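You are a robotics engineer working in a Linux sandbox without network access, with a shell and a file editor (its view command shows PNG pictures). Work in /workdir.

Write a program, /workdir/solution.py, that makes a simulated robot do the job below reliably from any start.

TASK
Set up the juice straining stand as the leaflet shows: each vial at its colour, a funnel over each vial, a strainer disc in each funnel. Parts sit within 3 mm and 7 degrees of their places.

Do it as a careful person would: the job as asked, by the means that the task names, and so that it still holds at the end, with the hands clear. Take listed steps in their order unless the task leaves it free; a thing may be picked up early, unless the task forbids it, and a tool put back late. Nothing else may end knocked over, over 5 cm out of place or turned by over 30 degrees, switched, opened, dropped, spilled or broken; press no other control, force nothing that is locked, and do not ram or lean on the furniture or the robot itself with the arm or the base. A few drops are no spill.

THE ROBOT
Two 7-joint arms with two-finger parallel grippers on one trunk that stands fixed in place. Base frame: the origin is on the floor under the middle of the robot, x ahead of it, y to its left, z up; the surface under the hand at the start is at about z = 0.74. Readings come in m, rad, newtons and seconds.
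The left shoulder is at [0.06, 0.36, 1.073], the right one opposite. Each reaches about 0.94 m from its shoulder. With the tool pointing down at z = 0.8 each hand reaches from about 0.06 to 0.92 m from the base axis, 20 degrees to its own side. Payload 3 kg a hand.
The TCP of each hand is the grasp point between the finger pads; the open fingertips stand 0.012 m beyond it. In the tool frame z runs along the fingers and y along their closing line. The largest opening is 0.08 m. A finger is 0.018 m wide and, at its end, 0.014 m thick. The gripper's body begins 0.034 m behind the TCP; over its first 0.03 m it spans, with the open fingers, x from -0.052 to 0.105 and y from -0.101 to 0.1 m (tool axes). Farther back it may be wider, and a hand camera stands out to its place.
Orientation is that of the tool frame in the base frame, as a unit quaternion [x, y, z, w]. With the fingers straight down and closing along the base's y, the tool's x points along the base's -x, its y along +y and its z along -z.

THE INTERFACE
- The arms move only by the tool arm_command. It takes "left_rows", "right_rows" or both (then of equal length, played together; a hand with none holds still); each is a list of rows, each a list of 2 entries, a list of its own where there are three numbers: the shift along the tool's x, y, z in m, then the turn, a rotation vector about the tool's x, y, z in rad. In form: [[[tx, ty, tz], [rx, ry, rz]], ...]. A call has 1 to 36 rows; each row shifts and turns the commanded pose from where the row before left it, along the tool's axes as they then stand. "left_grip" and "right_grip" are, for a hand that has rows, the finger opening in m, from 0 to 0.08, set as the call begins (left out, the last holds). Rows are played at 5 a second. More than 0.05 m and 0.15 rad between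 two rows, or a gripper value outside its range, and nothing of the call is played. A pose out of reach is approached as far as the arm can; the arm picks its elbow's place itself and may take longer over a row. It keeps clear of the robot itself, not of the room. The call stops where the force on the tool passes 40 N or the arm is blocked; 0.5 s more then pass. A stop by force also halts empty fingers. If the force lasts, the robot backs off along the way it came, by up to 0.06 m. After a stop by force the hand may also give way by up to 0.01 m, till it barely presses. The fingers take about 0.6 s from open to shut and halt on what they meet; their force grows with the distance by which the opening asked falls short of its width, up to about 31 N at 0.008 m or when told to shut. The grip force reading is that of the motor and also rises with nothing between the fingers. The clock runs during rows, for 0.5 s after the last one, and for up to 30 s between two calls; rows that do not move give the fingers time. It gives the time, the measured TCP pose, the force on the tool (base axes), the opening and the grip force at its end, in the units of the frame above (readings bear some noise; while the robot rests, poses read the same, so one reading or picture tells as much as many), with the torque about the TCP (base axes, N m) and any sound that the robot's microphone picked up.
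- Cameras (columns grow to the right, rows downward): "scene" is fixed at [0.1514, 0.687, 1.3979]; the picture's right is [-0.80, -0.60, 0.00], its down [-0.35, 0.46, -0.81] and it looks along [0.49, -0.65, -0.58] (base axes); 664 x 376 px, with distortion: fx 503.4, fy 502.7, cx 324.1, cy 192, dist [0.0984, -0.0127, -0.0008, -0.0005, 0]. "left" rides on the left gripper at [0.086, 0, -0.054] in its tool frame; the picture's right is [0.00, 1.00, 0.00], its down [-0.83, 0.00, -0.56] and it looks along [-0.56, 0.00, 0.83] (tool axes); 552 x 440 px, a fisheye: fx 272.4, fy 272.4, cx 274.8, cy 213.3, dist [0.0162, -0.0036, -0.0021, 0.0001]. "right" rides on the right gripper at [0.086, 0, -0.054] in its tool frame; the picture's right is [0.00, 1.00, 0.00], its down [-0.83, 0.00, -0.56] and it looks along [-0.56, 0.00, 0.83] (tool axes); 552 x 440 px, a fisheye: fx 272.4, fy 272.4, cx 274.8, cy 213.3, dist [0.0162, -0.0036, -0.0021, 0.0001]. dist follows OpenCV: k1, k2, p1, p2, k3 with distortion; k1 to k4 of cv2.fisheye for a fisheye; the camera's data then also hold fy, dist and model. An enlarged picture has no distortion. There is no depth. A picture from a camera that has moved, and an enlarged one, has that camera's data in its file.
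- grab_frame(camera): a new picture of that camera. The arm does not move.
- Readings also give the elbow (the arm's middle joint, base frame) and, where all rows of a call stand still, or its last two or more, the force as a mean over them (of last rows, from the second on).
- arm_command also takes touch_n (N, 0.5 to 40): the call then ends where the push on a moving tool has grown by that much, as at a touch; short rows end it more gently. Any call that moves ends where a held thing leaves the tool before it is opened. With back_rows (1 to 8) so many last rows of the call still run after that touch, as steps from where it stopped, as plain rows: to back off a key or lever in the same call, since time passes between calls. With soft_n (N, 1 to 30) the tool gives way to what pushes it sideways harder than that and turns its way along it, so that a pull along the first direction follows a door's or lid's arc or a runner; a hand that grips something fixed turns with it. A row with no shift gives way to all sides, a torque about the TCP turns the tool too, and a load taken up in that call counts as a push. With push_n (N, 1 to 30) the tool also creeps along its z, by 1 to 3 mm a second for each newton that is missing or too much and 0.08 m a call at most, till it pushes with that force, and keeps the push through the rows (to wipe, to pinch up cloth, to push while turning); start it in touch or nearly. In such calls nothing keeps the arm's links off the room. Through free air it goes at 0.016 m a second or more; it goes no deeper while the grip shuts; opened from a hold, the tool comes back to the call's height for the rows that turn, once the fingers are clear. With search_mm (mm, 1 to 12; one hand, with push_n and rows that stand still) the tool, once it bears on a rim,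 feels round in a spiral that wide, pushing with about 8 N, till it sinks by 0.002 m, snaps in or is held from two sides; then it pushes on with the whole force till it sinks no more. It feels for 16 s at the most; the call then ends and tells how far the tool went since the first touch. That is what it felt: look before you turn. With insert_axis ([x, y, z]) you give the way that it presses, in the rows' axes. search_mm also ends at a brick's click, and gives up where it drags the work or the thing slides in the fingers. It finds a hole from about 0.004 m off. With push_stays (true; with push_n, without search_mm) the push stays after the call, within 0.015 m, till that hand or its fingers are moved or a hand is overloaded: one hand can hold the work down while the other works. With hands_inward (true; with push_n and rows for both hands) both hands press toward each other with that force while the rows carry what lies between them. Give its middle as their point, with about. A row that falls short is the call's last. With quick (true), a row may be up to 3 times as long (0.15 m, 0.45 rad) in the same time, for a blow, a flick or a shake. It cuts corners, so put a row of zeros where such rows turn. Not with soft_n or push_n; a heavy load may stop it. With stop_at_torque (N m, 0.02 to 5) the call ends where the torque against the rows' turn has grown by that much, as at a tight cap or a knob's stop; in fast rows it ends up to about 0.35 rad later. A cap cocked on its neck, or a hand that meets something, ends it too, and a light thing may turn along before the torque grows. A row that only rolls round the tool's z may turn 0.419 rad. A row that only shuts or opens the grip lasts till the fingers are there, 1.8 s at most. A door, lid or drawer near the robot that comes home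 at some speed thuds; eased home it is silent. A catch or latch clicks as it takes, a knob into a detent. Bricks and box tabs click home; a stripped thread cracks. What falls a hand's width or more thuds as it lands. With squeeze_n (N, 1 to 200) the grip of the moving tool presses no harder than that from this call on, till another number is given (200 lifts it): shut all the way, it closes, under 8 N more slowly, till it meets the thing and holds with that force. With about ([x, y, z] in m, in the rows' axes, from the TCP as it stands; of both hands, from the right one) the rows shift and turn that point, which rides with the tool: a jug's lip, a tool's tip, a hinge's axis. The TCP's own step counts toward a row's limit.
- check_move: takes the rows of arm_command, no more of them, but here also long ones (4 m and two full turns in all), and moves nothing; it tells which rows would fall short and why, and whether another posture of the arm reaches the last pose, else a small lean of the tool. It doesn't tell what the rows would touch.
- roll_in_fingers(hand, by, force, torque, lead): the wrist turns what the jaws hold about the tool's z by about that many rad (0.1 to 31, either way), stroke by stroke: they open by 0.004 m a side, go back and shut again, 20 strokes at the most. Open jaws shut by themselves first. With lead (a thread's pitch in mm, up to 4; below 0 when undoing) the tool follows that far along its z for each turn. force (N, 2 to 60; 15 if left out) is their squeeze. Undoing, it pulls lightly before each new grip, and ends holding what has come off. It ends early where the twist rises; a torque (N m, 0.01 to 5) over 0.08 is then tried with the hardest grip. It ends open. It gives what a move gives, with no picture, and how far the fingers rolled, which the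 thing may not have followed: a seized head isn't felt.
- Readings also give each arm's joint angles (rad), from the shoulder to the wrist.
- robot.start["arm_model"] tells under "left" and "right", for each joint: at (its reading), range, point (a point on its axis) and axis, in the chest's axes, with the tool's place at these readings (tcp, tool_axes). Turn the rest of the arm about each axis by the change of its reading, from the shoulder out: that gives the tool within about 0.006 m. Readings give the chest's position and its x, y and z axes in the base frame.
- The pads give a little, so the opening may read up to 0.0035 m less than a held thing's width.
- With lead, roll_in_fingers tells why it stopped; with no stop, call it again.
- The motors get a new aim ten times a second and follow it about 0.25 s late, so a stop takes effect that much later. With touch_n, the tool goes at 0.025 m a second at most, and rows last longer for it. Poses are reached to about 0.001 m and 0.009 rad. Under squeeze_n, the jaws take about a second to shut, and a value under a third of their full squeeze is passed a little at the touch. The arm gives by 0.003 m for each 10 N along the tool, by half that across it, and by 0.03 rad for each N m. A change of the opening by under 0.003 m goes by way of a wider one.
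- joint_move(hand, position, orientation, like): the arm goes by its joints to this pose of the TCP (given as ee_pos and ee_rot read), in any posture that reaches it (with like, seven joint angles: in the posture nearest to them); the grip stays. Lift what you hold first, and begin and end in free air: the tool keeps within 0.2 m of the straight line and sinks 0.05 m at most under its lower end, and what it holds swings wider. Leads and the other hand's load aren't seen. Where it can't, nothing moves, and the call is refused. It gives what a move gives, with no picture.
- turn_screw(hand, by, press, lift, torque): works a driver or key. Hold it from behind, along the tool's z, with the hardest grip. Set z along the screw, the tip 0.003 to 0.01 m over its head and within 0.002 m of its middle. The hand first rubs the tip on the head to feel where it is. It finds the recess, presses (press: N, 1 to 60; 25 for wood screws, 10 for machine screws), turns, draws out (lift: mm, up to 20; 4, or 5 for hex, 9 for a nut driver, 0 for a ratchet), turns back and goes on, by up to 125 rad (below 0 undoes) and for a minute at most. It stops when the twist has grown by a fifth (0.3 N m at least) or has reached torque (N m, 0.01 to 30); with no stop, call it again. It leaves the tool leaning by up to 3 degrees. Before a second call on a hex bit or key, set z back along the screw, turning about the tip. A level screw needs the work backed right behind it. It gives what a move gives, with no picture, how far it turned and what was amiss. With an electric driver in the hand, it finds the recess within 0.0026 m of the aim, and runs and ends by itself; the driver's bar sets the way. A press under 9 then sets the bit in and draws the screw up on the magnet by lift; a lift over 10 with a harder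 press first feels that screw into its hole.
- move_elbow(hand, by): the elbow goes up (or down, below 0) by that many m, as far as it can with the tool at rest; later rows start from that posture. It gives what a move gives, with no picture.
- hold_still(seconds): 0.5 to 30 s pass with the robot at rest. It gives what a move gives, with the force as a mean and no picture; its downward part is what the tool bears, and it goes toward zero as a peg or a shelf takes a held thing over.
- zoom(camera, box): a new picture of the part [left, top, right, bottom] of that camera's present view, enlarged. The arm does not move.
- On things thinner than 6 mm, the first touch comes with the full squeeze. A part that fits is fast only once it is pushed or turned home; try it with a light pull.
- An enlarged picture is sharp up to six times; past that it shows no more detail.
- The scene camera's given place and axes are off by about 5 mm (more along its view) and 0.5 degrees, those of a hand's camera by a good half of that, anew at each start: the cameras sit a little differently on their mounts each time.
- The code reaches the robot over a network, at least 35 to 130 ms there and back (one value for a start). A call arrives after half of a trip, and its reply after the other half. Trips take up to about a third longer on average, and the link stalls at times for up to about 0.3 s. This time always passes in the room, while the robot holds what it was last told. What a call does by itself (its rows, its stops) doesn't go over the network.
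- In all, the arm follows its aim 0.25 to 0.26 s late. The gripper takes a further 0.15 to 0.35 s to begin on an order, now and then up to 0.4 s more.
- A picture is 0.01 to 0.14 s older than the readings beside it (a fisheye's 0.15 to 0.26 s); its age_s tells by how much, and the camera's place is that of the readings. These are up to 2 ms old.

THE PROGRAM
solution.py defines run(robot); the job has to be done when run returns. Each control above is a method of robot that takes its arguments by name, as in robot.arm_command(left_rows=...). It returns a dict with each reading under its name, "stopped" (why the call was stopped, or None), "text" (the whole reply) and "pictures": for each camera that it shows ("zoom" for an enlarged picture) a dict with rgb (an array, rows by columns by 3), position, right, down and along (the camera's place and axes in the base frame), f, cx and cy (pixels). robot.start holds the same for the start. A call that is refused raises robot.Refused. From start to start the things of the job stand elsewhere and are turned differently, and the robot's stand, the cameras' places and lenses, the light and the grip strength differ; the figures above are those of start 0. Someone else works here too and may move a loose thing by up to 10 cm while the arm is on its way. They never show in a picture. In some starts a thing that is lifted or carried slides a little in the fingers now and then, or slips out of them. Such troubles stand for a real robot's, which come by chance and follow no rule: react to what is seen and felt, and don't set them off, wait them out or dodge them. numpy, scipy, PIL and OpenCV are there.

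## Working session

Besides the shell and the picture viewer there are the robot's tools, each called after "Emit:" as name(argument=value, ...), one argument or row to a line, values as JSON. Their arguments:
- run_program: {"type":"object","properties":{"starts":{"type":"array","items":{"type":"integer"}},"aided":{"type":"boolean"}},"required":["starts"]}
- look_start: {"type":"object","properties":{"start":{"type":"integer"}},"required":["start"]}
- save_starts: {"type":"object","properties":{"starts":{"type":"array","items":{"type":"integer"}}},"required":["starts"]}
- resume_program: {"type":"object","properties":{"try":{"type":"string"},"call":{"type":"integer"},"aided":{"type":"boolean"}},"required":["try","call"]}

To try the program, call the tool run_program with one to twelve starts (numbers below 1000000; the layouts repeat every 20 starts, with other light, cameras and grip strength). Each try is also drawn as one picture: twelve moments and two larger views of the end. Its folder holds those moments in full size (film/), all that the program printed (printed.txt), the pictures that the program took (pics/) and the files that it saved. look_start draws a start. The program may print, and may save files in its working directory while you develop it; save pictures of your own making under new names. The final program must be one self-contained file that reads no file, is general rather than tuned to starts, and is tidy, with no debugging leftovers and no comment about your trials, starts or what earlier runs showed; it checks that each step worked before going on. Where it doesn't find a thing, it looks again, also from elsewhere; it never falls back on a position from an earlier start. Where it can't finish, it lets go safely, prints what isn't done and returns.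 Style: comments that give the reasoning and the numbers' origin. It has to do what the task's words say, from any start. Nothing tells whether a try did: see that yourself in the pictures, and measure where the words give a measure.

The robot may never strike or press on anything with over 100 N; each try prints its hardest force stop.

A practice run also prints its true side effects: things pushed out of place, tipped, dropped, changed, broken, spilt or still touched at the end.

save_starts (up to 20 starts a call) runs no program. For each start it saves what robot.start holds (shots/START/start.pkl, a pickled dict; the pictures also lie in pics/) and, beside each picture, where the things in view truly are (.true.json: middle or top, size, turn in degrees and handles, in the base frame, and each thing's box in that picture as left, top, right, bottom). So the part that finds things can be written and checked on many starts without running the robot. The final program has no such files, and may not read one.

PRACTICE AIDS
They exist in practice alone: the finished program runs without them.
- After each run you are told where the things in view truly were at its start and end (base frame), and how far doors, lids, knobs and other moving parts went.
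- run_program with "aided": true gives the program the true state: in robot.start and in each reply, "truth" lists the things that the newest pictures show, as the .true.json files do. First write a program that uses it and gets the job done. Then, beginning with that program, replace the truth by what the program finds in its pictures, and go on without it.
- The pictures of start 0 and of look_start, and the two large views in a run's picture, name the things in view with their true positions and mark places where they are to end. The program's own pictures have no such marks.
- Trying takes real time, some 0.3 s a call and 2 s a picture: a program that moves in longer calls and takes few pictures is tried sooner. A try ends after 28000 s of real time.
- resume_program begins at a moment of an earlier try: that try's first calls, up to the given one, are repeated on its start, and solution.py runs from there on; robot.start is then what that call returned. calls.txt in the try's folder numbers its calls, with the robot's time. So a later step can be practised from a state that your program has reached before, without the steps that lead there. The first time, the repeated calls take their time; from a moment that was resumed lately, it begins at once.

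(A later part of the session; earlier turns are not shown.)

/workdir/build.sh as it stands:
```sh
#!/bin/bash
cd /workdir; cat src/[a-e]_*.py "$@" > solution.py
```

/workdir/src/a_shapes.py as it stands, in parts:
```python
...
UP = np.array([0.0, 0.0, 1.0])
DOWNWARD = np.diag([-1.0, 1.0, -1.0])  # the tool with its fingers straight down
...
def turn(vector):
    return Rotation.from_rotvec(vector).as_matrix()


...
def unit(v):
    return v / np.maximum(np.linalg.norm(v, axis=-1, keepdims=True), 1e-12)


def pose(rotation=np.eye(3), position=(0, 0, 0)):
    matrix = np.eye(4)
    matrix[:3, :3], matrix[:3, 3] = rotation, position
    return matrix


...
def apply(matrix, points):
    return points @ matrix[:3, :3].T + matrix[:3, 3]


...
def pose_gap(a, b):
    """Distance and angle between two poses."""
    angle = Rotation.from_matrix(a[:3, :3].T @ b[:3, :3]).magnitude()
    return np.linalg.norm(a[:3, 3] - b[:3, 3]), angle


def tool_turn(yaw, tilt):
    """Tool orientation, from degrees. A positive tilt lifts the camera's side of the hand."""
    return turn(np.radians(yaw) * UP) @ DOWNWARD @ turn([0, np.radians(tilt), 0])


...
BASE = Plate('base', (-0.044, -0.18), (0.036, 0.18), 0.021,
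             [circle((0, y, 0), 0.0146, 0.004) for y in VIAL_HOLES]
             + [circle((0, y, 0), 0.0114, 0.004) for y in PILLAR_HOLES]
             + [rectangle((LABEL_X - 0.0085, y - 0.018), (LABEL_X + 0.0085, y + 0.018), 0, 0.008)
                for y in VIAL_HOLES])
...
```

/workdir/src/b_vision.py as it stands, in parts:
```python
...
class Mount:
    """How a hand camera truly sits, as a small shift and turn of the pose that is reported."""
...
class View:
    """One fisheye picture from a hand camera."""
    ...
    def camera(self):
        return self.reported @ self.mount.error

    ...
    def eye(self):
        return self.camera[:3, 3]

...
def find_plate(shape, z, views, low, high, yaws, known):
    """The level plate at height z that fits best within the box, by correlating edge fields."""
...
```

```bash
cd /workdir; python - <<'E'
import pickle,pprint
d=pickle.load(open('shots/0/start.pkl','rb'))
pprint.pprint(d['arm_model'],width=150)
print([k for k in d])
print(d['text'][:1500])
for s in range(20):
    d=pickle.load(open(f'shots/{s}/start.pkl','rb'))
    print(s,d['chest position'],d['chest axes'],d['left_joint angles'],d['right_joint angles'])
E
grep -n "fall short" -r runs/*/printed.txt | head -20
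```

```text
{'left': {'at': [0.2063, -0.07889, 0.0829, 2.29266, 0.0082, 0.92747, 0.28379],
          'axis': [[0.0, 0.0, -1.0],
                   [0.2048, 0.9788, 0.0],
                   [0.0772, -0.0161, -0.9969],
                   [0.2848, 0.9586, 0.0065],
                   [-0.7681, 0.2242, 0.5998],
                   [0.2801, 0.96, -0.0001],
                   [0.0, 0.0001, 1.0]],
          'point': [[0.06, 0.36, 0.0],
                    [0.06, 0.36, 0.0],
                    [0.0356, 0.3651, 0.315],
                    [0.1144, 0.3416, 0.3215],
                    [0.4567, 0.241, 0.1572],
                    [0.4567, 0.241, 0.1572],
                    [0.5412, 0.2164, 0.0502]],
          'range': [[-2.86234, 2.86234],
                    [-1.72788, 1.72788],
                    [-2.86234, 2.86234],
                    [0.10472, 3.03687],
                    [-2.86234, 2.86234],
                    [-0.57596, 3.12414],
                    [-3.64774, 2.07694]],
          'slides': [False, False, False, False, False, False, False],
          'tcp': [0.5412, 0.2164, -0.0498],
          'tool_axes': [[-1.0, 0.0, 0.0], [0.0, 1.0, -0.0001], [0.0, -0.0001, -1.0]]},
 'right': {'at': [0.27454, -0.15376, 0.10455, 2.43927, 0.02112, 0.85539, 0.3639],
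           'axis': [[0.0, 0.0, 1.0],
                    [-0.2711, 0.9625, 0.0],
                    [-0.1474, -0.0415, 0.9882],
                    [-0.3689, 0.9293, -0.016],
                    [0.7053, 0.2687, -0.656],
                    [-0.356, 0.9345, 0.0],
                    [-0.0001, 0.0, -1.0]],
           'point': [[0.06, -0.36, 0.0],
                     [0.06, -0.36, 0.0],
                     [0.0134, -0.3731, 0.3123],
                     [0.0891, -0.3429, 0.3248],
                     [0.4099, -0.2188, 0.1352],
                     [0.4099, -0.2188, 0.1352],
                     [0.4921, -0.1875, 0.0282]],
           'range': [[-2.86234, 2.86234],
                     [-1.72788, 1.72788],
                     [-2.86234, 2.86234],
                     [0.10472, 3.03687],
                     [-2.86234, 2.86234],
                     [-0.57596, 3.12414],
                     [-3.64774, 2.07694]],
           'slides': [False, False, False, False, False, False, False],
           'tcp': [0.4921, -0.1875, -0.0718],
           'tool_axes': [[-1.0, 0.0, 0.0001], [0.0, 1.0, 0.0], [-0.0001, 0.0, -1.0]]}}
['stopped', 'text', 'time_s', 'left_ee_pos', 'left_ee_rot', 'left_wrist_force', 'left_ft_torque', 'left_gripper_width', 'left_finger_force', 'left_joint angles', 'left_elbow', 'right_ee_pos', 'right_ee_rot', 'right_wrist_force', 'right_ft_torque', 'right_gripper_width', 'right_finger_force', 'right_joint angles', 'right_elbow', 'chest position', 'chest axes', 'pictures', 'arm_model']
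time_s: 0.0
left_ee_pos: [0.5413, 0.2164, 1.0232]
left_ee_rot: [0.0, 1.0, 0.0, 0.0]
left_wrist_force: [-1.2, 0.2, -0.4]
left_ft_torque: [0.01, 0.0, -0.03]
left_gripper_width: 0.0802
left_finger_force: 0.0
left_joint angles: [0.206, -0.079, 0.082, 2.293, 0.009, 0.927, 0.284]
left_elbow: [0.1144, 0.342, 1.3937]
right_ee_pos: [0.4921, -0.1875, 1.0011]
right_ee_rot: [0.0, 1.0, 0.0, 0.0]
right_wrist_force: [0.5, 0.0, -0.6]
right_ft_torque: [0.0, 0.02, 0.02]
right_gripper_width: 0.0799
right_finger_force: 0.1
right_joint angles: [0.274, -0.154, 0.105, 2.44, 0.021, 0.855, 0.365]
right_elbow: [0.0896, -0.3433, 1.3979]
chest position: [0.0002, -0.0001, 1.073]
chest axes: [[1.0, 0.0, 0.0], [0.0, 1.0, 0.0], [0.0, 0.0, 1.0]]
0 [0.0002, -0.0001, 1.073] [[1.0, 0.0, 0.0], [0.0, 1.0, 0.0], [0.0, 0.0, 1.0]] [0.206, -0.079, 0.082, 2.293, 0.009, 0.927, 0.284] [0.274, -0.154, 0.105, 2.44, 0.021, 0.855, 0.365]
1 [0.0, -0.0001, 1.0731] [[1.0, 0.0, 0.0], [0.0, 1.0, 0.0], [0.0, 0.0, 1.0]] [0.298, -0.157, 0.094, 2.302, 0.017, 0.997, 0.38] [0.031, -0.14, 0.003, 2.258, 0.0, 1.025, 0.035]
2 [0.0001, -0.0, 1.073] [[1.0, -0.0004, 0.0], [0.0004, 1.0, 0.0], [0.0, 0.0, 1.0]] [0.086, -0.072, 0.126, 2.227, 0.01, 0.986, 0.204] [0.255, 0.099, 0.099, 2.162, -0.014, 0.88, 0.363]
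3 [0.0001, 0.0001, 1.073] [[1.0, -0.0004, 0.0], [0.0004, 1.0, 0.0], [0.0, 0.0, 1.0]] [0.115, 0.206, 0.077, 1.969, -0.019, 0.967, 0.201] [0.171, -0.321, 0.145, 2.409, 0.052, 1.052, 0.283]
4 [0.0, 0.0, 1.0729] [[1.0, -0.0004, 0.0], [0.0004, 1.0, 0.0], [0.0, 0.0, 1.0]] [0.148, -0.122, 0.119, 2.274, 0.017, 0.99, 0.257] [0.016, -0.248, 0.082, 2.473, 0.026, 0.915, 0.08]
5 [0.0, 0.0001, 1.0731] [[1.0, 0.0, 0.0], [0.0, 1.0, 0.0], [0.0, 0.0, 1.0]] [0.093, -0.283, 0.101, 2.33, 0.031, 1.093, 0.175] [0.134, -0.175, 0.094, 2.405, 0.021, 0.909, 0.215]
6 [0.0, -0.0, 1.0731] [[1.0, -0.0004, 0.0], [0.0004, 1.0, 0.0], [0.0, 0.0, 1.0]] [0.213, 0.178, 0.129, 1.843, -0.024, 1.122, 0.349] [0.091, -0.246, 0.077, 2.513, 0.024, 0.874, 0.15]
7 [-0.0, 0.0, 1.073] [[1.0, -0.0004, 0.0], [0.0004, 1.0, 0.0], [0.0, 0.0, 1.0]] [0.073, -0.051, 0.07, 2.265, 0.005, 0.927, 0.141] [0.089, 0.157, 0.087, 2.046, -0.017, 0.941, 0.185]
8 [-0.0001, -0.0, 1.0731] [[1.0, -0.0004, 0.0], [0.0004, 1.0, 0.0], [0.0, 0.0, 1.0]] [0.138, -0.25, 0.136, 2.37, 0.038, 1.019, 0.248] [0.105, -0.274, 0.091, 2.34, 0.028, 1.073, 0.18]
9 [-0.0, 0.0001, 1.0731] [[1.0, -0.0004, 0.0], [0.0004, 1.0, 0.0], [0.0, 0.0, 1.0]] [0.131, -0.127, 0.117, 2.251, 0.017, 1.018, 0.237] [0.129, -0.044, 0.082, 2.096, 0.003, 1.089, 0.211]
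10 [0.0001, 0.0001, 1.0731] [[1.0, 0.0, 0.0], [0.0, 1.0, 0.0], [0.0, 0.0, 1.0]] [0.178, -0.201, 0.113, 2.402, 0.028, 0.939, 0.272] [0.264, -0.019, 0.141, 2.159, 0.003, 1.002, 0.403]
11 [0.0001, -0.0001, 1.0729] [[1.0, -0.0004, 0.0], [0.0004, 1.0, 0.0], [0.0, 0.0, 1.0]] [0.206, -0.34, 0.148, 2.388, 0.056, 1.091, 0.319] [0.099, -0.026, 0.063, 2.07, 0.002, 1.098, 0.162]
12 [0.0002, -0.0, 1.0731] [[1.0, 0.0, 0.0], [0.0, 1.0, 0.0], [0.0, 0.0, 1.0]] [0.147, 0.091, 0.093, 2.089, -0.01, 0.962, 0.246] [0.016, -0.192, 0.084, 2.386, 0.019, 0.948, 0.087]
13 [0.0001, -0.0002, 1.0728] [[1.0, -0.0004, 0.0], [0.0004, 1.0, 0.0], [0.0, 0.0, 1.0]] [0.258, -0.079, 0.089, 2.145, 0.009, 1.075, 0.344] [0.276, -0.216, 0.119, 2.278, 0.03, 1.079, 0.379]
14 [0.0002, 0.0001, 1.0731] [[1.0, -0.0004, 0.0], [0.0004, 1.0, 0.0], [0.0, 0.0, 1.0]] [0.108, -0.227, 0.134, 2.409, 0.037, 0.96, 0.218] [0.288, -0.068, 0.084, 2.166, 0.007, 1.044, 0.37]
15 [-0.0, -0.0, 1.0731] [[1.0, -0.0004, 0.0], [0.0004, 1.0, 0.0], [0.0, 0.0, 1.0]] [0.202, -0.035, 0.094, 2.084, 0.003, 1.093, 0.295] [0.173, -0.274, 0.131, 2.555, 0.047, 0.859, 0.269]
16 [0.0001, 0.0001, 1.0728] [[1.0, -0.0004, 0.0], [0.0004, 1.0, 0.0], [0.0, 0.0, 1.0]] [0.115, 0.042, 0.044, 2.035, -0.002, 1.065, 0.159] [0.091, 0.019, 0.072, 2.058, -0.002, 1.066, 0.162]
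17 [0.0, -0.0, 1.073] [[1.0, -0.0004, 0.0], [0.0004, 1.0, 0.0], [0.0, 0.0, 1.0]] [0.19, 0.253, 0.082, 1.719, -0.023, 1.169, 0.278] [0.178, -0.049, 0.082, 2.082, 0.005, 1.11, 0.26]
18 [0.0001, 0.0, 1.0731] [[1.0, -0.0004, 0.0], [0.0004, 1.0, 0.0], [0.0, 0.0, 1.0]] [0.122, 0.126, 0.082, 2.047, -0.012, 0.97, 0.209] [0.202, -0.065, 0.086, 2.306, 0.007, 0.901, 0.283]
19 [0.0001, -0.0001, 1.073] [[1.0, -0.0004, 0.0], [0.0004, 1.0, 0.0], [0.0, 0.0, 1.0]] [0.063, -0.01, 0.007, 2.154, 0.0, 0.998, 0.07] [0.093, 0.054, 0.086, 1.972, -0.005, 1.115, 0.18]
runs/003_start0/printed.txt:33:{'stopped': None, 'text': 'right hand would fall short: row 1 (row 1: the arm is stretched; short by 0.158 m and 0.0 rad; no clear posture reaches the last pose from here)', 'right hand would fall short': 'row 1 (row 1: the arm is stretched; short by 0.158 m and 0.0 rad; no clear posture reaches the last pose from here)', 'pictures': {}}
```

```bash
cd /workdir; cat runs/007_start4/printed.txt | cut -c1-260 | head -90
```

```text
move 4 rows 2.1s left t 94.4 [0.4724 0.0716 0.8135] err mm [ 2.1 -0.6 -0.9] mrad [-4. -7. -2.] F [0.6, -0.1, 0.0] w 0.0605 0.0 q [0.199, 0.393, 0.367, 2.365, -0.342, 0.422, -0.771] None
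move 3 rows 1.1s left t 95.6 [0.4724 0.0716 0.7535] err mm [ 0.4  0.1 -0.3] mrad [-4. -7. -2.] F [-0.1, -0.3, -0.2] w 0.0605 0.0 q [0.284, 0.546, 0.258, 2.321, -0.45, 0.309, -0.688] None
grip left t 97.3 [0.4724 0.0716 0.7535] err mm [ 0.3  0.2 -0.5] mrad [-4. -7. -2.] F [-1.0, -0.4, 2.3] w 0.0439 29.8 q [0.284, 0.546, 0.258, 2.323, -0.45, 0.309, -0.689] None
move 5 rows 2.6s left t 102.2 [0.609 0.05  0.87 ] err mm [-0.7 -1.9  2.6] mrad [-6. -6. -6.] F [-0.2, -0.3, -2.6] w 0.0439 30.1 q [0.15, 0.538, 0.389, 1.904, -0.288, 0.745, -0.873] None
move 2 rows 1.6s left t 103.2 [0.609 0.05  0.856] err mm [-1.1 -1.2  2.5] mrad [-4. -7. -6.] F [-0.1, 0.3, -2.8] w 0.0439 29.6 q [0.157, 0.564, 0.379, 1.906, -0.302, 0.719, -0.866] None
move 25 rows 5.4s left t 107.2 [0.609 0.05  0.82 ] err mm [-0.6 -1.  17.6] mrad [-6. -6. -6.] F [-0.2, 0.0, -1.4] w 0.0439 29.9 q [0.169, 0.604, 0.363, 1.902, -0.321, 0.686, -0.853] stopped in row 17 (left hand): the force on the tool changed by as much as was
time_s: 107.2 | left_ee_pos: [0.6084, 0.049, 0.8376] | left_wrist_force: [-0.2, 0.0, -1.4] | left_gripper_width: 0.0439 | stopped in row 17 (left hand): the force on the tool changed by as much as was asked; the commanded pose now lies on the row's line, as fa
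open left t 108.3 [0.6084 0.049  0.8376] err mm [ 0.1 -0.1  0.2] mrad [0. 0. 0.] F [0.0, 0.5, 0.2] w 0.0596 0.1 q [0.169, 0.604, 0.363, 1.901, -0.321, 0.686, -0.853] None
move 2 rows 1.2s right t 119.8 [ 0.61  -0.214  0.861] err mm [ 3.2  0.3 -0.1] mrad [-1.  4. -3.] F [-0.2, -1.2, -0.7] w 0.0597 0.0 q [0.279, 0.389, -0.021, 2.138, 0.012, 0.618, -1.318] None
move 3 rows 1.3s right t 121.0 [ 0.61  -0.214  0.801] err mm [ 2.3 -0.9  0.8] mrad [-1.  1. -3.] F [-0.3, -0.7, -0.4] w 0.0597 0.0 q [0.271, 0.517, -0.012, 2.126, 0.01, 0.501, -1.318] None
grip right t 122.6 [ 0.61  -0.214  0.801] err mm [ 2.2 -0.2  0.8] mrad [-1.  4. -3.] F [-0.6, 0.2, 0.6] w 0.0414 30.4 q [0.271, 0.517, -0.012, 2.128, 0.01, 0.501, -1.316] None
move 3 rows 2.4s right t 127.0 [ 0.609 -0.006  0.915] err mm [ 0.7  1.  -2.4] mrad [-1.  4. -3.] F [0.4, -0.4, 0.4] w 0.0414 30.6 q [0.508, 0.501, 0.073, 1.791, -0.047, 0.855, -0.965] None
move 3 rows 2.7s right t 128.4 [ 0.609 -0.006  0.895] err mm [ 0.3  0.5 -1.3] mrad [-1.  1. -3.] F [-0.3, 0.9, 0.1] w 0.0414 30.2 q [0.508, 0.529, 0.073, 1.799, -0.051, 0.819, -0.962] None
move 31 rows 11.9s right t 134.2 [ 0.609 -0.006  0.85 ] err mm [0.9 0.2 9.8] mrad [-1.  1. -3.] F [0.4, -0.4, 1.4] w 0.0414 30.1 q [0.506, 0.588, 0.073, 1.801, -0.059, 0.757, -0.958] stopped in row 26 (right hand): the force on the tool changed by as much as w
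time_s: 134.2 | right_ee_pos: [0.6099, -0.0058, 0.8598] | right_wrist_force: [0.4, -0.4, 1.4] | right_gripper_width: 0.0414 | stopped in row 26 (right hand): the force on the tool changed by as much as was asked; the commanded pose now lies on the row's line, 
open right t 135.4 [ 0.6099 -0.0058  0.8598] err mm [0. 0. 0.] mrad [0. 0. 0.] F [-0.4, -0.1, 0.4] w 0.06 0.1 q [0.506, 0.588, 0.073, 1.801, -0.059, 0.757, -0.958] None
move 3 rows 1.1s right t 139.7 [ 0.505 -0.159  0.839] err mm [-1.6 -2.2 -0.6] mrad [0. 0. 3.] F [0.4, -0.4, -0.6] w 0.0303 0.0 q [0.361, 0.257, 0.056, 2.445, -0.031, 0.44, -1.129] None
move 3 rows 1.1s right t 140.9 [ 0.505 -0.159  0.779] err mm [-1.6 -0.3 -2.3] mrad [0. 0. 3.] F [0.8, 0.1, 1.0] w 0.0303 0.1 q [0.372, 0.429, 0.044, 2.412, -0.061, 0.3, -1.105] None
grip right t 142.1 [ 0.505 -0.159  0.779] err mm [-2.2 -1.2 -2.2] mrad [0. 0. 1.] F [0.1, -0.1, 1.0] w 0.0121 30.2 q [0.372, 0.428, 0.044, 2.416, -0.061, 0.298, -1.105] None
move 3 rows 2.2s right t 146.5 [ 0.609 -0.006  0.925] err mm [ 1.1 -0.2 -2.7] mrad [0. 0. 3.] F [0.6, 0.4, -0.4] w 0.0121 30.0 q [0.471, 0.485, 0.112, 1.791, -0.068, 0.869, -0.96] None
move 2 rows 1.8s right t 147.7 [ 0.609 -0.006  0.91 ] err mm [ 1.  -0.2 -3.4] mrad [0. 0. 3.] F [0.0, 0.1, -0.4] w 0.0121 29.5 q [0.471, 0.51, 0.11, 1.798, -0.072, 0.84, -0.956] None
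move 27 rows 9.3s right t 153.1 [ 0.609 -0.006  0.87 ] err mm [ 0.5 -0.1  6.6] mrad [0. 0. 3.] F [0.2, 0.3, 1.7] w 0.0121 29.9 q [0.473, 0.557, 0.108, 1.805, -0.082, 0.782, -0.949] stopped in row 24 (right hand): the force on the tool changed by as much as was
time_s: 153.1 | right_ee_pos: [0.6095, -0.0061, 0.8766] | right_wrist_force: [0.2, 0.3, 1.7] | right_gripper_width: 0.0121 | stopped in row 24 (right hand): the force on the tool changed by as much as was asked; the commanded pose now lies on the row's line, a
open right t 154.2 [ 0.6095 -0.0061  0.8766] err mm [0. 0. 0.] mrad [0. 0. 0.] F [0.2, -0.1, 1.0] w 0.0301 0.1 q [0.473, 0.557, 0.108, 1.805, -0.082, 0.782, -0.949] None
move 8 rows 2.5s right t 157.9 [0.609 0.05  0.93 ] err mm [-0.8  0.1  0.6] mrad [-3. -3.  0.] F [-0.2, -0.3, -0.8] w 0.0301 0.1 q [0.628, 0.559, 0.017, 1.642, -0.017, 0.939, -0.133] None
move 8 rows 2.3s right t 160.1 [0.5  0.   0.93] err mm [-1.4  0.2  1.7] mrad [ 0.  0. -2.] F [-0.7, -0.5, 0.6] w 0.0301 0.2 q [0.766, 0.241, -0.08, 2.142, 0.028, 0.759, 0.67] None
move 9 rows 1.4s right t 162.6 [ 0.5  -0.27  0.9 ] err mm [-2.5  0.7  1.7] mrad [ 0.  0. -2.] F [0.7, 0.0, 1.1] w 0.0301 0.1 q [0.475, 0.002, -0.271, 2.574, 0.002, 0.565, 0.204] None
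move 6 rows 1.2s right t 164.4 [ 0.62 -0.3   0.9 ] err mm [-2.1 -0.2 -3.8] mrad [ 7. -1.  5.] F [0.2, -0.6, -0.6] w 0.0301 0.0 q [0.375, 0.524, -0.321, 1.782, 0.195, 1.304, -0.04] None
move 13 rows 3.4s right t 167.6 [ 0.62 -0.3   0.9 ] err mm [-1.4 -0.7 -0.3] mrad [ 5. -6. -2.] F [0.1, 1.0, 0.1] w 0.0301 0.0 q [0.532, 0.33, -0.469, 2.147, 0.478, 0.768, 1.122] None
```

```bash
cd /workdir; cat > src/c_motion.py <<'E'


# ---------------------------------------------------------------------------------------------
# Arms

class Trouble(Exception):
    """A step did not go as planned. The job takes stock and tries again."""


STILL = [[0.0, 0.0, 0.0], [0.0, 0.0, 0.0]]
OPEN = 0.08


def glide(start, end, step=0.04, long_way=False):
    """Poses a row apart on the straight line to end, with the closing line kept level.

    The turn is a swing about the vertical, either way round, and a tilt in the tool's frame.
    """
    swing = np.angle(complex(*end[:2, 1]) / complex(*start[:2, 1]))
    if long_way:
        swing -= np.copysign(2 * np.pi, swing)
    tilt = Rotation.from_matrix(start[:3, :3].T @ turn(-swing * UP) @ end[:3, :3]).as_rotvec()
    shift = end[:3, 3] - start[:3, 3]
    count = int(max(np.linalg.norm(shift) / step, (abs(swing) + np.linalg.norm(tilt)) / 0.14)) + 1
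    return [pose(turn(share * swing * UP) @ start[:3, :3] @ turn(share * tilt),
                 start[:3, 3] + share * shift) for share in np.arange(1, count + 1) / count]


def rows_along(start, path):
    steps = [np.linalg.inv(a) @ b for a, b in zip([start, *path], path)]
    return [[step[:3, 3].tolist(), Rotation.from_matrix(step[:3, :3]).as_rotvec().tolist()]
            for step in steps]


class Arm:
    """One arm with its hand and camera. Every move is counted from the pose that it last read."""

    LIMB_RADIUS = 0.075

    def __init__(self, robot, name):
        self.robot, self.name = robot, name
        self.side = 1 if name == 'left' else -1
        model, chest = robot.start['arm_model'][name], np.array(robot.start['chest position'])
        self.home, self.limits = np.array(model['at']), np.array(model['range']).T
        self.axes, self.points = unit(np.array(model['axis'])), model['point'] + chest
        self.home_tool = pose(np.transpose(model['tool_axes']), model['tcp'] + chest)
        self.mount = Mount()
        # High and to its own side, so that the other arm can pass under it.
        self.rest = pose(DOWNWARD, (0.40, 0.38 * self.side, 1.22))
        self.read(robot.start)

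    def read(self, reply):
        self.tool = pose(Rotation.from_quat(reply[f'{self.name}_ee_rot']).as_matrix(),
                         reply[f'{self.name}_ee_pos'])
        self.joints = np.array(reply[f'{self.name}_joint angles'])
        self.width = reply[f'{self.name}_gripper_width']

    def chain(self, joints):
        """The tool's pose, and each joint's point and axis, at these joint angles."""
        frame, points, axes = np.eye(4), [], []
        rotations = turn(self.axes * (joints - self.home)[:, None])
        for rotation, point, axis in zip(rotations, self.points, self.axes):
            frame = frame @ pose(rotation, point - rotation @ point)
            points.append(apply(frame, point))
            axes.append(frame[:3, :3] @ axis)
        return frame @ self.home_tool, np.array(points), np.array(axes)

    def foresee(self, joints, path):
        """The joint angles at the path's end and the middles of the limbs along it, or None.

        Like the robot, it keeps the elbow near its usual place. It keeps 0.08 rad off the stops.
        """
        limbs = []
        for target in path:
            pull = 0.3 * (self.home - joints) * [1, 0, 1, 0, 1, 0, 0]
            for _ in range(8):
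                tool, points, axes = self.chain(joints)
                error = np.r_[target[:3, 3] - tool[:3, 3],
                              0.2 * Rotation.from_matrix(target[:3, :3] @ tool[:3, :3].T).as_rotvec()]
                if np.linalg.norm(error) < 5e-4:
                    break
                gain = np.vstack([np.cross(axes, tool[:3, 3] - points).T, 0.2 * axes.T])
                step = pull + gain.T @ np.linalg.solve(gain @ gain.T + 1e-4 * np.eye(6),
                                                       error - gain @ pull)
                joints = np.clip(joints + step, self.limits[0] + 0.08, self.limits[1] - 0.08)
                pull = 0 * pull
            else:
                return None
            limbs += [*np.linspace(points[3], points[4], 5), apply(tool, -0.21 * UP)]
        return joints, np.array(limbs)

    def can_follow(self, path):
        """Asks the robot, which also knows its own body, about at most 36 poses of the path."""
        chosen = np.unique(np.linspace(0, len(path) - 1, 36).round().astype(int))
        rows = rows_along(self.tool, [path[i] for i in chosen])
        try:
            reply = self.robot.check_move(**{f'{self.name}_rows': rows})
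        except self.robot.Refused:
            return False
        return 'short' not in reply['text']

    def command(self, rows, grip=None, **options):
        """Plays the rows and returns the reply of the last call, which may be a stopped one."""
        if grip is not None:
            options[f'{self.name}_grip'] = float(grip)
        for first in range(0, len(rows), 36):
            reply = self.robot.arm_command(**{f'{self.name}_rows': rows[first:first + 36]},
                                           **options)
            self.read(reply)
            if reply['stopped']:
                break
        return reply

    def follow(self, path, grip=None):
        """Goes along the path through free air. Two still rows let the lagging arm catch up."""
        reply = self.command(rows_along(self.tool, path) + [STILL] * 2, grip)
        distance, angle = pose_gap(self.tool, path[-1])
        if reply['stopped'] or distance > 0.012 or angle > 0.06:
            raise Trouble(f"the {self.name} hand did not arrive: {reply['stopped']}")

    def look(self):
        picture = self.robot.grab_frame(camera=self.name)['pictures'][self.name]
        return View(picture, self.mount, self.width)
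E
cat > src/dev_survey.py <<'E'

import pickle
def run(robot):
    np.set_printoptions(precision=3, suppress=True, linewidth=200)
    arms = [Arm(robot, 'left'), Arm(robot, 'right')]
    log = [(a.name, robot.start['pictures'][a.name]) for a in arms]
    views = [View(robot.start['pictures'][a.name], a.mount, a.width) for a in arms]
    base, score = find_plate(BASE, .761, views, (.3, -.3), (.9, .4), np.arange(-40, 41, 2), [])
    bx, by, _ = base.middle
    arms[1].follow(glide(arms[1].tool, arms[1].rest))
    for arm in arms:
        s = arm.side
        for dx, dy, z, yaw, tilt in ((0, .16, .95, -70, 10), (-.06, .04, .95, 0, -10), (-.08, .36, .98, 0, -15), (.04, .38, .96, 0, 0), (.03, .25, .96, 70, 0)):
            path = glide(arm.tool, pose(tool_turn(s * yaw, tilt), (max(bx + dx, .38), by + s * dy, z)))
            f = arm.foresee(arm.joints, path)
            if len(log) == 2: print(robot.check_move(**{f'{arm.name}_rows': rows_along(arm.tool, path)})['text'])
            try: arm.follow(path)
            except Trouble as t: print(t)
            print(arm.name, path[-1][:3, 3], (arm.tool - path[-1])[:3, 3] * 1e3, arm.joints, None if f is None else f[0] - arm.joints)
            log.append((arm.name, robot.grab_frame(camera=arm.name)['pictures'][arm.name]))
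        arm.follow(glide(arm.tool, arm.rest))
    pickle.dump(log, open('log.pkl', 'wb'))
E
./build.sh src/dev_survey.py
```

```text
(no output)
```

Emit:
run_program(
  starts=[20,21,23],
)

```text
start 20: the program ran to its end; ended at 41 s after 24 calls; force stops 0; side effects: none; picture: runs/008_start20/film.png
truly, at the start (base frame, m): pillar middle [0.596, 0.239, 0.786], turned -103.0 degrees; pillar middle [0.653, 0.388, 0.786], turned -118.0 degrees; bridge bar middle [0.842, 0.195, 0.746], turned -89.0 degrees; red vial middle [0.72, 0.383, 0.771], turned -176.0 degrees; filter funnel middle [0.713, -0.162, 0.761], turned 13.0 degrees; strainer disc middle [0.603, -0.134, 0.762], turned -91.0 degrees; yellow vial middle [0.696, 0.309, 0.771], turned -106.0 degrees; filter funnel middle [0.71, -0.27, 0.778], turned -90.0 degrees; strainer disc middle [0.539, -0.138, 0.762], turned -89.0 degrees; green vial middle [0.757, 0.45, 0.771], turned -66.0 degrees; filter funnel middle [0.74, -0.38, 0.768], turned 29.0 degrees; strainer disc middle [0.657, -0.44, 0.762], turned -2.0 degrees; blue vial middle [0.647, 0.261, 0.771], turned -93.0 degrees; filter funnel middle [0.77, -0.242, 0.778], turned -90.0 degrees; strainer disc middle [0.618, -0.205, 0.762], turned -41.0 degrees; purple vial middle [0.925, 0.346, 0.771], turned 89.0 degrees
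truly, at the end (base frame, m): pillar middle [0.596, 0.239, 0.786], turned -103.0 degrees; pillar middle [0.653, 0.388, 0.786], turned -118.0 degrees; bridge bar middle [0.842, 0.195, 0.746], turned -89.0 degrees; red vial middle [0.72, 0.383, 0.771], turned -176.0 degrees; filter funnel middle [0.713, -0.162, 0.761], turned 13.0 degrees; strainer disc middle [0.603, -0.134, 0.762], turned -91.0 degrees; yellow vial middle [0.696, 0.309, 0.771], turned -106.0 degrees; filter funnel middle [0.71, -0.27, 0.778], turned -90.0 degrees; strainer disc middle [0.539, -0.138, 0.762], turned -89.0 degrees; green vial middle [0.757, 0.45, 0.771], turned -66.0 degrees; filter funnel middle [0.74, -0.38, 0.768], turned 29.0 degrees; strainer disc middle [0.657, -0.44, 0.762], turned -2.0 degrees; blue vial middle [0.647, 0.261, 0.771], turned -93.0 degrees; filter funnel middle [0.77, -0.242, 0.778], turned -90.0 degrees; strainer disc middle [0.618, -0.205, 0.762], turned -41.0 degrees; purple vial middle [0.925, 0.346, 0.771], turned 89.0 degrees
every row is in reach
left [0.711 0.208 0.95 ] [-0.498  0.844 -0.2  ] [ 0.134  0.545  0.157  1.6   -0.253  1.115 -0.822] [ 0.05  -0.    -0.06  -0.003  0.038  0.    -0.024]
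left [0.651 0.088 0.95 ] [-0.198  0.144  1.7  ] [ 0.408  0.37   0.035  1.934 -0.133  0.688  0.541] [-0.025  0.002  0.028  0.001 -0.021 -0.006  0.011]
left [0.631 0.408 0.98 ] [-0.798 -0.456 -0.9  ] [ 0.023  0.093 -0.106  2.295  0.072  0.497 -0.138] [-0.056 -0.001  0.054 -0.001 -0.016 -0.001  0.008]
left [0.751 0.428 0.96 ] [ 1.302 -0.656  0.1  ] [-0.009  0.557 -0.106  1.569  0.065  1.016 -0.133] [-0.024 -0.003  0.027  0.002 -0.016  0.002  0.007]
left [0.741 0.298 0.96 ] [-0.598 -0.456  0.   ] [ 0.311  0.531 -0.26   1.63   0.155  0.998  1.216] [-0.161 -0.01   0.189 -0.004 -0.113 -0.001  0.071]
right [ 0.711 -0.112  0.95 ] [ 0.302 -0.256  0.2  ] [ 0.3    0.653  0.126  1.414 -0.218  1.21  -0.728] [-0.023  0.001  0.031  0.003 -0.019 -0.002  0.013]
right [0.651 0.008 0.95 ] [ 0.702  0.144 -0.6  ] [ 0.602  0.504 -0.035  1.724 -0.113  0.766  0.651] [-0.122  0.     0.14  -0.002 -0.093  0.014  0.054]
right [ 0.631 -0.312  0.98 ] [0.302 0.044 0.   ] [ 0.246  0.094 -0.161  2.29  -0.023  0.503  0.106] [-0.2   -0.002  0.2    0.004 -0.031 -0.007  0.022]
right [ 0.751 -0.332  0.96 ] [-0.998 -0.056  0.3  ] [ 0.155  0.543 -0.14   1.592  0.089  1.011 -0.014] [-0.095  0.001  0.116 -0.006 -0.074  0.001  0.046]
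right [ 0.741 -0.202  0.96 ] [2.002 0.444 0.8  ] [ 0.492  0.6   -0.33   1.531  0.211  1.047  1.337] [-0.262 -0.032  0.327  0.016 -0.209 -0.02   0.111]

start 21: the program crashed; ended at 38 s after 24 calls; force stops 0; side effects: none; picture: runs/008_start21/film.png
truly, at the start (base frame, m): pillar middle [0.359, 0.229, 0.786], turned -104.0 degrees; pillar middle [0.264, 0.326, 0.786], turned -76.0 degrees; bridge bar middle [0.268, -0.012, 0.746], turned -95.0 degrees; red vial middle [0.412, 0.353, 0.771], turned 89.0 degrees; filter funnel middle [0.41, -0.264, 0.778], turned -90.0 degrees; strainer disc middle [0.351, -0.231, 0.762], turned -120.0 degrees; yellow vial middle [0.47, 0.25, 0.771], turned -77.0 degrees; filter funnel middle [0.41, -0.32, 0.778], turned -90.0 degrees; strainer disc middle [0.305, -0.309, 0.762], turned -77.0 degrees; green vial middle [0.465, 0.41, 0.771], turned 145.0 degrees; filter funnel middle [0.392, -0.427, 0.768], turned 117.0 degrees; strainer disc middle [0.327, -0.394, 0.762], turned -97.0 degrees; blue vial middle [0.424, 0.282, 0.771], turned 93.0 degrees; filter funnel middle [0.597, -0.335, 0.768], turned 9.0 degrees; strainer disc middle [0.245, -0.308, 0.762], turned -75.0 degrees; purple vial middle [0.553, 0.269, 0.771], turned 105.0 degrees
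truly, at the end (base frame, m): pillar middle [0.359, 0.229, 0.786], turned -104.0 degrees; pillar middle [0.264, 0.326, 0.786], turned -76.0 degrees; bridge bar middle [0.268, -0.012, 0.746], turned -95.0 degrees; red vial middle [0.412, 0.353, 0.771], turned 89.0 degrees; filter funnel middle [0.41, -0.264, 0.778], turned -90.0 degrees; strainer disc middle [0.351, -0.231, 0.762], turned -120.0 degrees; yellow vial middle [0.47, 0.25, 0.771], turned -77.0 degrees; filter funnel middle [0.41, -0.32, 0.778], turned -90.0 degrees; strainer disc middle [0.305, -0.309, 0.762], turned -77.0 degrees; green vial middle [0.465, 0.41, 0.771], turned 145.0 degrees; filter funnel middle [0.392, -0.427, 0.768], turned 117.0 degrees; strainer disc middle [0.327, -0.394, 0.762], turned -97.0 degrees; blue vial middle [0.424, 0.282, 0.771], turned 93.0 degrees; filter funnel middle [0.597, -0.335, 0.768], turned 9.0 degrees; strainer disc middle [0.245, -0.308, 0.762], turned -75.0 degrees; purple vial middle [0.553, 0.269, 0.771], turned 105.0 degrees
every row is in reach
left [0.416 0.149 0.95 ] [-0.052  2.188  0.5  ] [ 0.356 -0.147  0.211  2.553 -0.101  0.873 -0.588] [ 0.045  0.005 -0.041 -0.002 -0.006 -0.     0.008]
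left [0.38  0.029 0.95 ] [-0.7   -1.012 -0.5  ] [ 0.335 -0.124  0.499  2.587 -0.133  0.548  0.937] [ 0.129  0.006 -0.134 -0.001 -0.032  0.006  0.027]
left [0.38  0.349 0.98 ] [-2.5    0.488 -0.3  ] [ 0.534 -0.873 -0.672  3.03  -0.785  0.735  0.569] None
left [0.456 0.369 0.96 ] [1.448 0.088 0.9  ] [ 0.852 -0.435 -0.913  2.672 -0.482  0.805  0.332] [-0.399  0.118  0.415  0.021  0.26  -0.064 -0.19 ]
left [0.446 0.239 0.96 ] [-0.352 -1.212 -0.6  ] [ 0.817 -0.291 -0.527  2.669 -0.223  0.737  1.691] [-0.575  0.035  0.592  0.003  0.249 -0.012 -0.184]
right [ 0.416 -0.171  0.95 ] [-1.252 -1.112 -0.5  ] [ 0.403 -0.178  0.124  2.594 -0.122  0.864 -0.618] [-0.139 -0.002  0.139 -0.005  0.036 -0.002 -0.023]
right [ 0.38  -0.051  0.95 ] [0.5   2.288 1.9  ] [ 0.358 -0.173  0.445  2.634 -0.091  0.541  0.876] [-0.046 -0.004  0.046  0.007  0.009 -0.005 -0.006]
right [ 0.38  -0.371  0.98 ] [-1.1   -0.812  0.9  ] [ 0.471 -0.878 -0.691  3.026 -0.784  0.73   0.478] None
right [ 0.456 -0.391  0.96 ] [0.448 0.988 1.3  ] [ 0.812 -0.443 -0.925  2.67  -0.499  0.812  0.297] [-0.471  0.139  0.487  0.02   0.309 -0.075 -0.235]
right [ 0.446 -0.261  0.96 ] [-0.352 -1.012 -0.2  ] [ 0.747 -0.312 -0.524  2.684 -0.216  0.744  1.627] [-0.648  0.034  0.682  0.007  0.282 -0.017 -0.204]
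Traceback (most recent call last):
  File "solution.py", line 728, in run
    arm.follow(glide(arm.tool, arm.rest))
    ~~~~~~~~~~^^^^^^^^^^^^^^^^^^^^^^^^^^^
  File "solution.py", line 703, in follow
    raise Trouble(f"the {self.name} hand did not arrive: {reply['stopped']}")
<run_path>.Trouble: the right hand did not arrive: stopped in row 10 (right hand): the arm was blocked (forearm on something outside); the commanded pose is now the measured one

start 23: the program ran to its end; ended at 40 s after 24 calls; force stops 0; side effects: none; picture: runs/008_start23/film.png
truly, at the start (base frame, m): pillar middle [0.507, 0.237, 0.786], turned -59.0 degrees; pillar middle [0.529, 0.342, 0.786], turned -63.0 degrees; bridge bar middle [0.485, 0.002, 0.746], turned 77.0 degrees; red vial middle [0.5, 0.292, 0.771], turned -33.0 degrees; filter funnel middle [0.61, -0.264, 0.778], turned -90.0 degrees; strainer disc middle [0.501, -0.208, 0.762], turned 94.0 degrees; yellow vial middle [0.65, 0.233, 0.771], turned 18.0 degrees; filter funnel middle [0.61, -0.32, 0.778], turned -90.0 degrees; strainer disc middle [0.529, -0.27, 0.762], turned -112.0 degrees; green vial middle [0.593, 0.371, 0.771], turned 56.0 degrees; filter funnel middle [0.652, -0.471, 0.761], turned -160.0 degrees; strainer disc middle [0.471, -0.49, 0.762], turned 158.0 degrees; blue vial middle [0.651, 0.311, 0.771], turned 133.0 degrees; filter funnel middle [0.67, -0.292, 0.778], turned -90.0 degrees; strainer disc middle [0.522, -0.329, 0.762], turned -74.0 degrees; purple vial middle [0.78, 0.297, 0.771], turned -112.0 degrees
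truly, at the end (base frame, m): pillar middle [0.507, 0.237, 0.786], turned -59.0 degrees; pillar middle [0.529, 0.342, 0.786], turned -63.0 degrees; bridge bar middle [0.485, 0.002, 0.746], turned 77.0 degrees; red vial middle [0.5, 0.292, 0.771], turned -33.0 degrees; filter funnel middle [0.61, -0.264, 0.778], turned -90.0 degrees; strainer disc middle [0.501, -0.208, 0.762], turned 94.0 degrees; yellow vial middle [0.65, 0.233, 0.771], turned 18.0 degrees; filter funnel middle [0.61, -0.32, 0.778], turned -90.0 degrees; strainer disc middle [0.529, -0.27, 0.762], turned -112.0 degrees; green vial middle [0.593, 0.371, 0.771], turned 56.0 degrees; filter funnel middle [0.652, -0.471, 0.761], turned -160.0 degrees; strainer disc middle [0.471, -0.49, 0.762], turned 158.0 degrees; blue vial middle [0.651, 0.311, 0.771], turned 133.0 degrees; filter funnel middle [0.67, -0.292, 0.778], turned -90.0 degrees; strainer disc middle [0.522, -0.329, 0.762], turned -74.0 degrees; purple vial middle [0.78, 0.297, 0.771], turned -112.0 degrees
every row is in reach
left [0.61  0.156 0.95 ] [-1.521 -0.043  0.3  ] [ 0.185  0.318  0.216  1.957 -0.227  1.007 -0.696] [ 0.074 -0.003 -0.078 -0.004  0.025 -0.002 -0.014]
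left [0.55  0.036 0.95 ] [ 1.579 -0.043 -1.1  ] [ 0.457  0.22   0.141  2.164 -0.23   0.628  0.773] [-0.001 -0.006  0.003  0.007  0.011 -0.003 -0.009]
left [0.53  0.356 0.98 ] [-0.021  2.457  0.5  ] [ 0.159 -0.192 -0.164  2.632 -0.075  0.44   0.056] [-0.063  0.002  0.072  0.003  0.032 -0.005 -0.017]
left [0.65  0.376 0.96 ] [ 1.279 -0.043 -2.6  ] [ 0.147  0.264 -0.183  2.035  0.073  0.846 -0.077] [-0.072 -0.01   0.076  0.004 -0.037  0.004  0.025]
left [0.64  0.246 0.96 ] [-2.021 -0.643  0.7  ] [ 0.422  0.255 -0.236  2.044  0.073  0.848  1.368] [-0.203 -0.001  0.21  -0.007 -0.064  0.003  0.04 ]
right [ 0.61  -0.164  0.95 ] [-1.121 -0.643 -0.7  ] [ 0.284  0.304  0.098  1.97  -0.188  0.993 -0.735] [-0.072  0.006  0.077 -0.005 -0.03   0.007  0.025]
right [ 0.55  -0.044  0.95 ] [-0.221  0.557 -1.7  ] [ 0.548  0.206  0.04   2.185 -0.19   0.618  0.74 ] [-0.153 -0.001  0.154  0.001 -0.043  0.003  0.023]
right [ 0.53  -0.364  0.98 ] [ 0.979  0.357 -1.5  ] [ 0.246 -0.188 -0.265  2.632 -0.098  0.429  0.061] [-0.212 -0.002  0.221  0.003  0.085  0.005 -0.06 ]
right [ 0.65  -0.384  0.96 ] [ 0.679 -0.143  1.5  ] [ 0.23   0.264 -0.283  2.032  0.099  0.86  -0.112] [-0.181 -0.01   0.19   0.006 -0.068 -0.009  0.051]
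right [ 0.64  -0.254  0.96 ] [ 0.279  0.257 -1.8  ] [ 0.562  0.274 -0.394  2.04   0.127  0.852  1.323] [-0.398 -0.023  0.412  0.002 -0.132 -0.003  0.083]
```

```bash
cd /workdir; tail -8 runs/008_start21/calls.txt | cut -c1-300; ls runs/008_start21 runs/008_start21/film
```

```text
17 26.9 s grab_frame
18 29.8 s arm_command
19 29.9 s grab_frame
20 31.5 s arm_command
21 31.6 s grab_frame
22 34.4 s arm_command
23 34.4 s grab_frame
24 37.7 s arm_command
runs/008_start21:
calls.txt
film
film.png
pics
printed.txt
solution.py

runs/008_start21/film:
00_0s.png
01_6s.png
02_6s.png
03_13s.png
04_13s.png
05_20s.png
06_20s.png
07_27s.png
08_27s.png
09_34s.png
10_34s.png
11_38s.png
```

View /workdir/runs/008_start21/film.png

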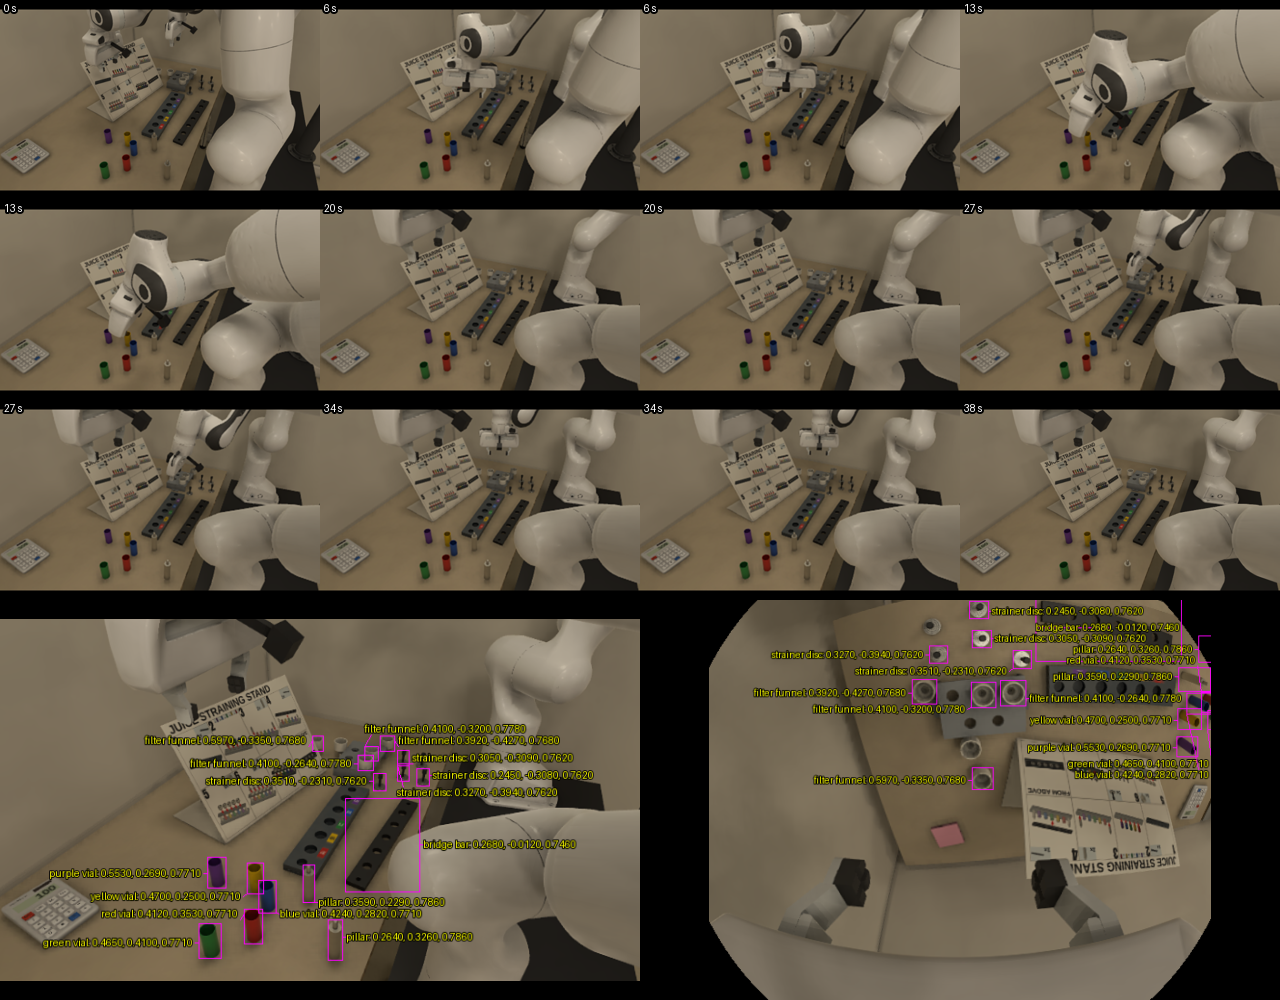

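```bash
cd /workdir; cat > t2.py <<'E'
from solution import *
import pickle,re
np.set_printoptions(precision=2,suppress=True,linewidth=200)
class R: pass
def load(run,s):
    r=R(); r.start=pickle.load(open(f'shots/{s%20}/start.pkl','rb'))
    rows=[]
    for l in open(f'runs/{run}_start{s}/printed.txt'):
        if l.startswith(('left [','right [')):
            g=[np.array(x.split(),float) for x in re.findall(r'\[([^\]]*)\]',l)]
            rows.append((l.split()[0],g[0],g[2]))
    return r,rows
def track(arm,q,path,k,home,W,wr=1):
    for target in path:
        pull=k*(home-q)
        for _ in range(30):
            tool,points,axes=arm.chain(q)
            e=np.r_[target[:3,3]-tool[:3,3],0.2*Rotation.from_matrix(target[:3,:3]@tool[:3,:3].T).as_rotvec()]
            if np.linalg.norm(e)<2e-4: break
            J=np.vstack([np.cross(axes,tool[:3,3]-points).T,.2*axes.T])
            free=np.ones(7)
            for _ in range(2):
                Wm=np.diag(W*free)
                step=pull*free+Wm@J.T@np.linalg.solve(J@Wm@J.T+1e-5*np.eye(6),e-J@(pull*free))
                bad=(q+step>arm.limits[1])|(q+step<arm.limits[0])
                if not bad.any(): break
                free=free*~bad+1e-3
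            q=np.clip(q+step,*arm.limits); pull=0*pull
    return q
ori=((-70,10),(0,-10),(0,-15),(0,0),(70,0))
if __name__=='__main__':
  for k in (0,0.01,0.03):
    print('k',k)
    for s in (20,21,23):
        r,rows=load('008',s)
        for name in ('left','right'):
            a=Arm(r,name); rr=[x for x in rows if x[0]==name]; errs=[]
            for i in range(1,5):
                q=rr[i-1][2]; t0=a.chain(q)[0]
                path=glide(t0,pose(tool_turn(a.side*ori[i][0],ori[i][1]),rr[i][1]),.02)
                q1=track(a,q,path,k*np.array([1,1,1,1,1,1,1]),a.home,np.ones(7)); errs.append((q1-rr[i][2])[2])
            print(s,name,np.array(errs),'elbow y',np.array([a.chain(x[2])[1][3][1] for x in rr]))
E
python t2.py
```

```text
k 0
20 left [-0.   -0.01 -0.   -0.01] elbow y [0.32 0.28 0.37 0.37 0.31]
20 right [-0.   -0.02 -0.01  0.03] elbow y [-0.27 -0.24 -0.35 -0.34 -0.27]
21 left [-0.    0.09 -0.02 -0.  ] elbow y [0.33 0.31 0.51 0.47 0.4 ]
21 right [-0.    0.07 -0.01 -0.01] elbow y [-0.34 -0.32 -0.5  -0.47 -0.41]
23 left [ 0.   -0.01 -0.01 -0.01] elbow y [0.31 0.28 0.37 0.35 0.31]
23 right [-0.   -0.02 -0.01  0.05] elbow y [-0.3  -0.28 -0.38 -0.35 -0.3 ]
k 0.01
20 left [-0. -0.  0.  0.] elbow y [0.32 0.28 0.37 0.37 0.31]
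20 right [0.01 0.01 0.   0.05] elbow y [-0.27 -0.24 -0.35 -0.34 -0.27]
21 left [-0.01  0.09  0.01  0.06] elbow y [0.33 0.31 0.51 0.47 0.4 ]
21 right [0.   0.07 0.03 0.06] elbow y [-0.34 -0.32 -0.5  -0.47 -0.41]
23 left [0.01 0.01 0.   0.01] elbow y [0.31 0.28 0.37 0.35 0.31]
23 right [0.01 0.01 0.01 0.07] elbow y [-0.3  -0.28 -0.38 -0.35 -0.3 ]
k 0.03
20 left [0.   0.01 0.01 0.02] elbow y [0.32 0.28 0.37 0.37 0.31]
20 right [0.02 0.04 0.02 0.07] elbow y [-0.27 -0.24 -0.35 -0.34 -0.27]
21 left [-0.03  0.09  0.07  0.17] elbow y [0.33 0.31 0.51 0.47 0.4 ]
21 right [0.02 0.07 0.1  0.18] elbow y [-0.34 -0.32 -0.5  -0.47 -0.41]
23 left [0.01 0.03 0.02 0.04] elbow y [0.31 0.28 0.37 0.35 0.31]
23 right [0.04 0.06 0.04 0.12] elbow y [-0.3  -0.28 -0.38 -0.35 -0.3 ]
```

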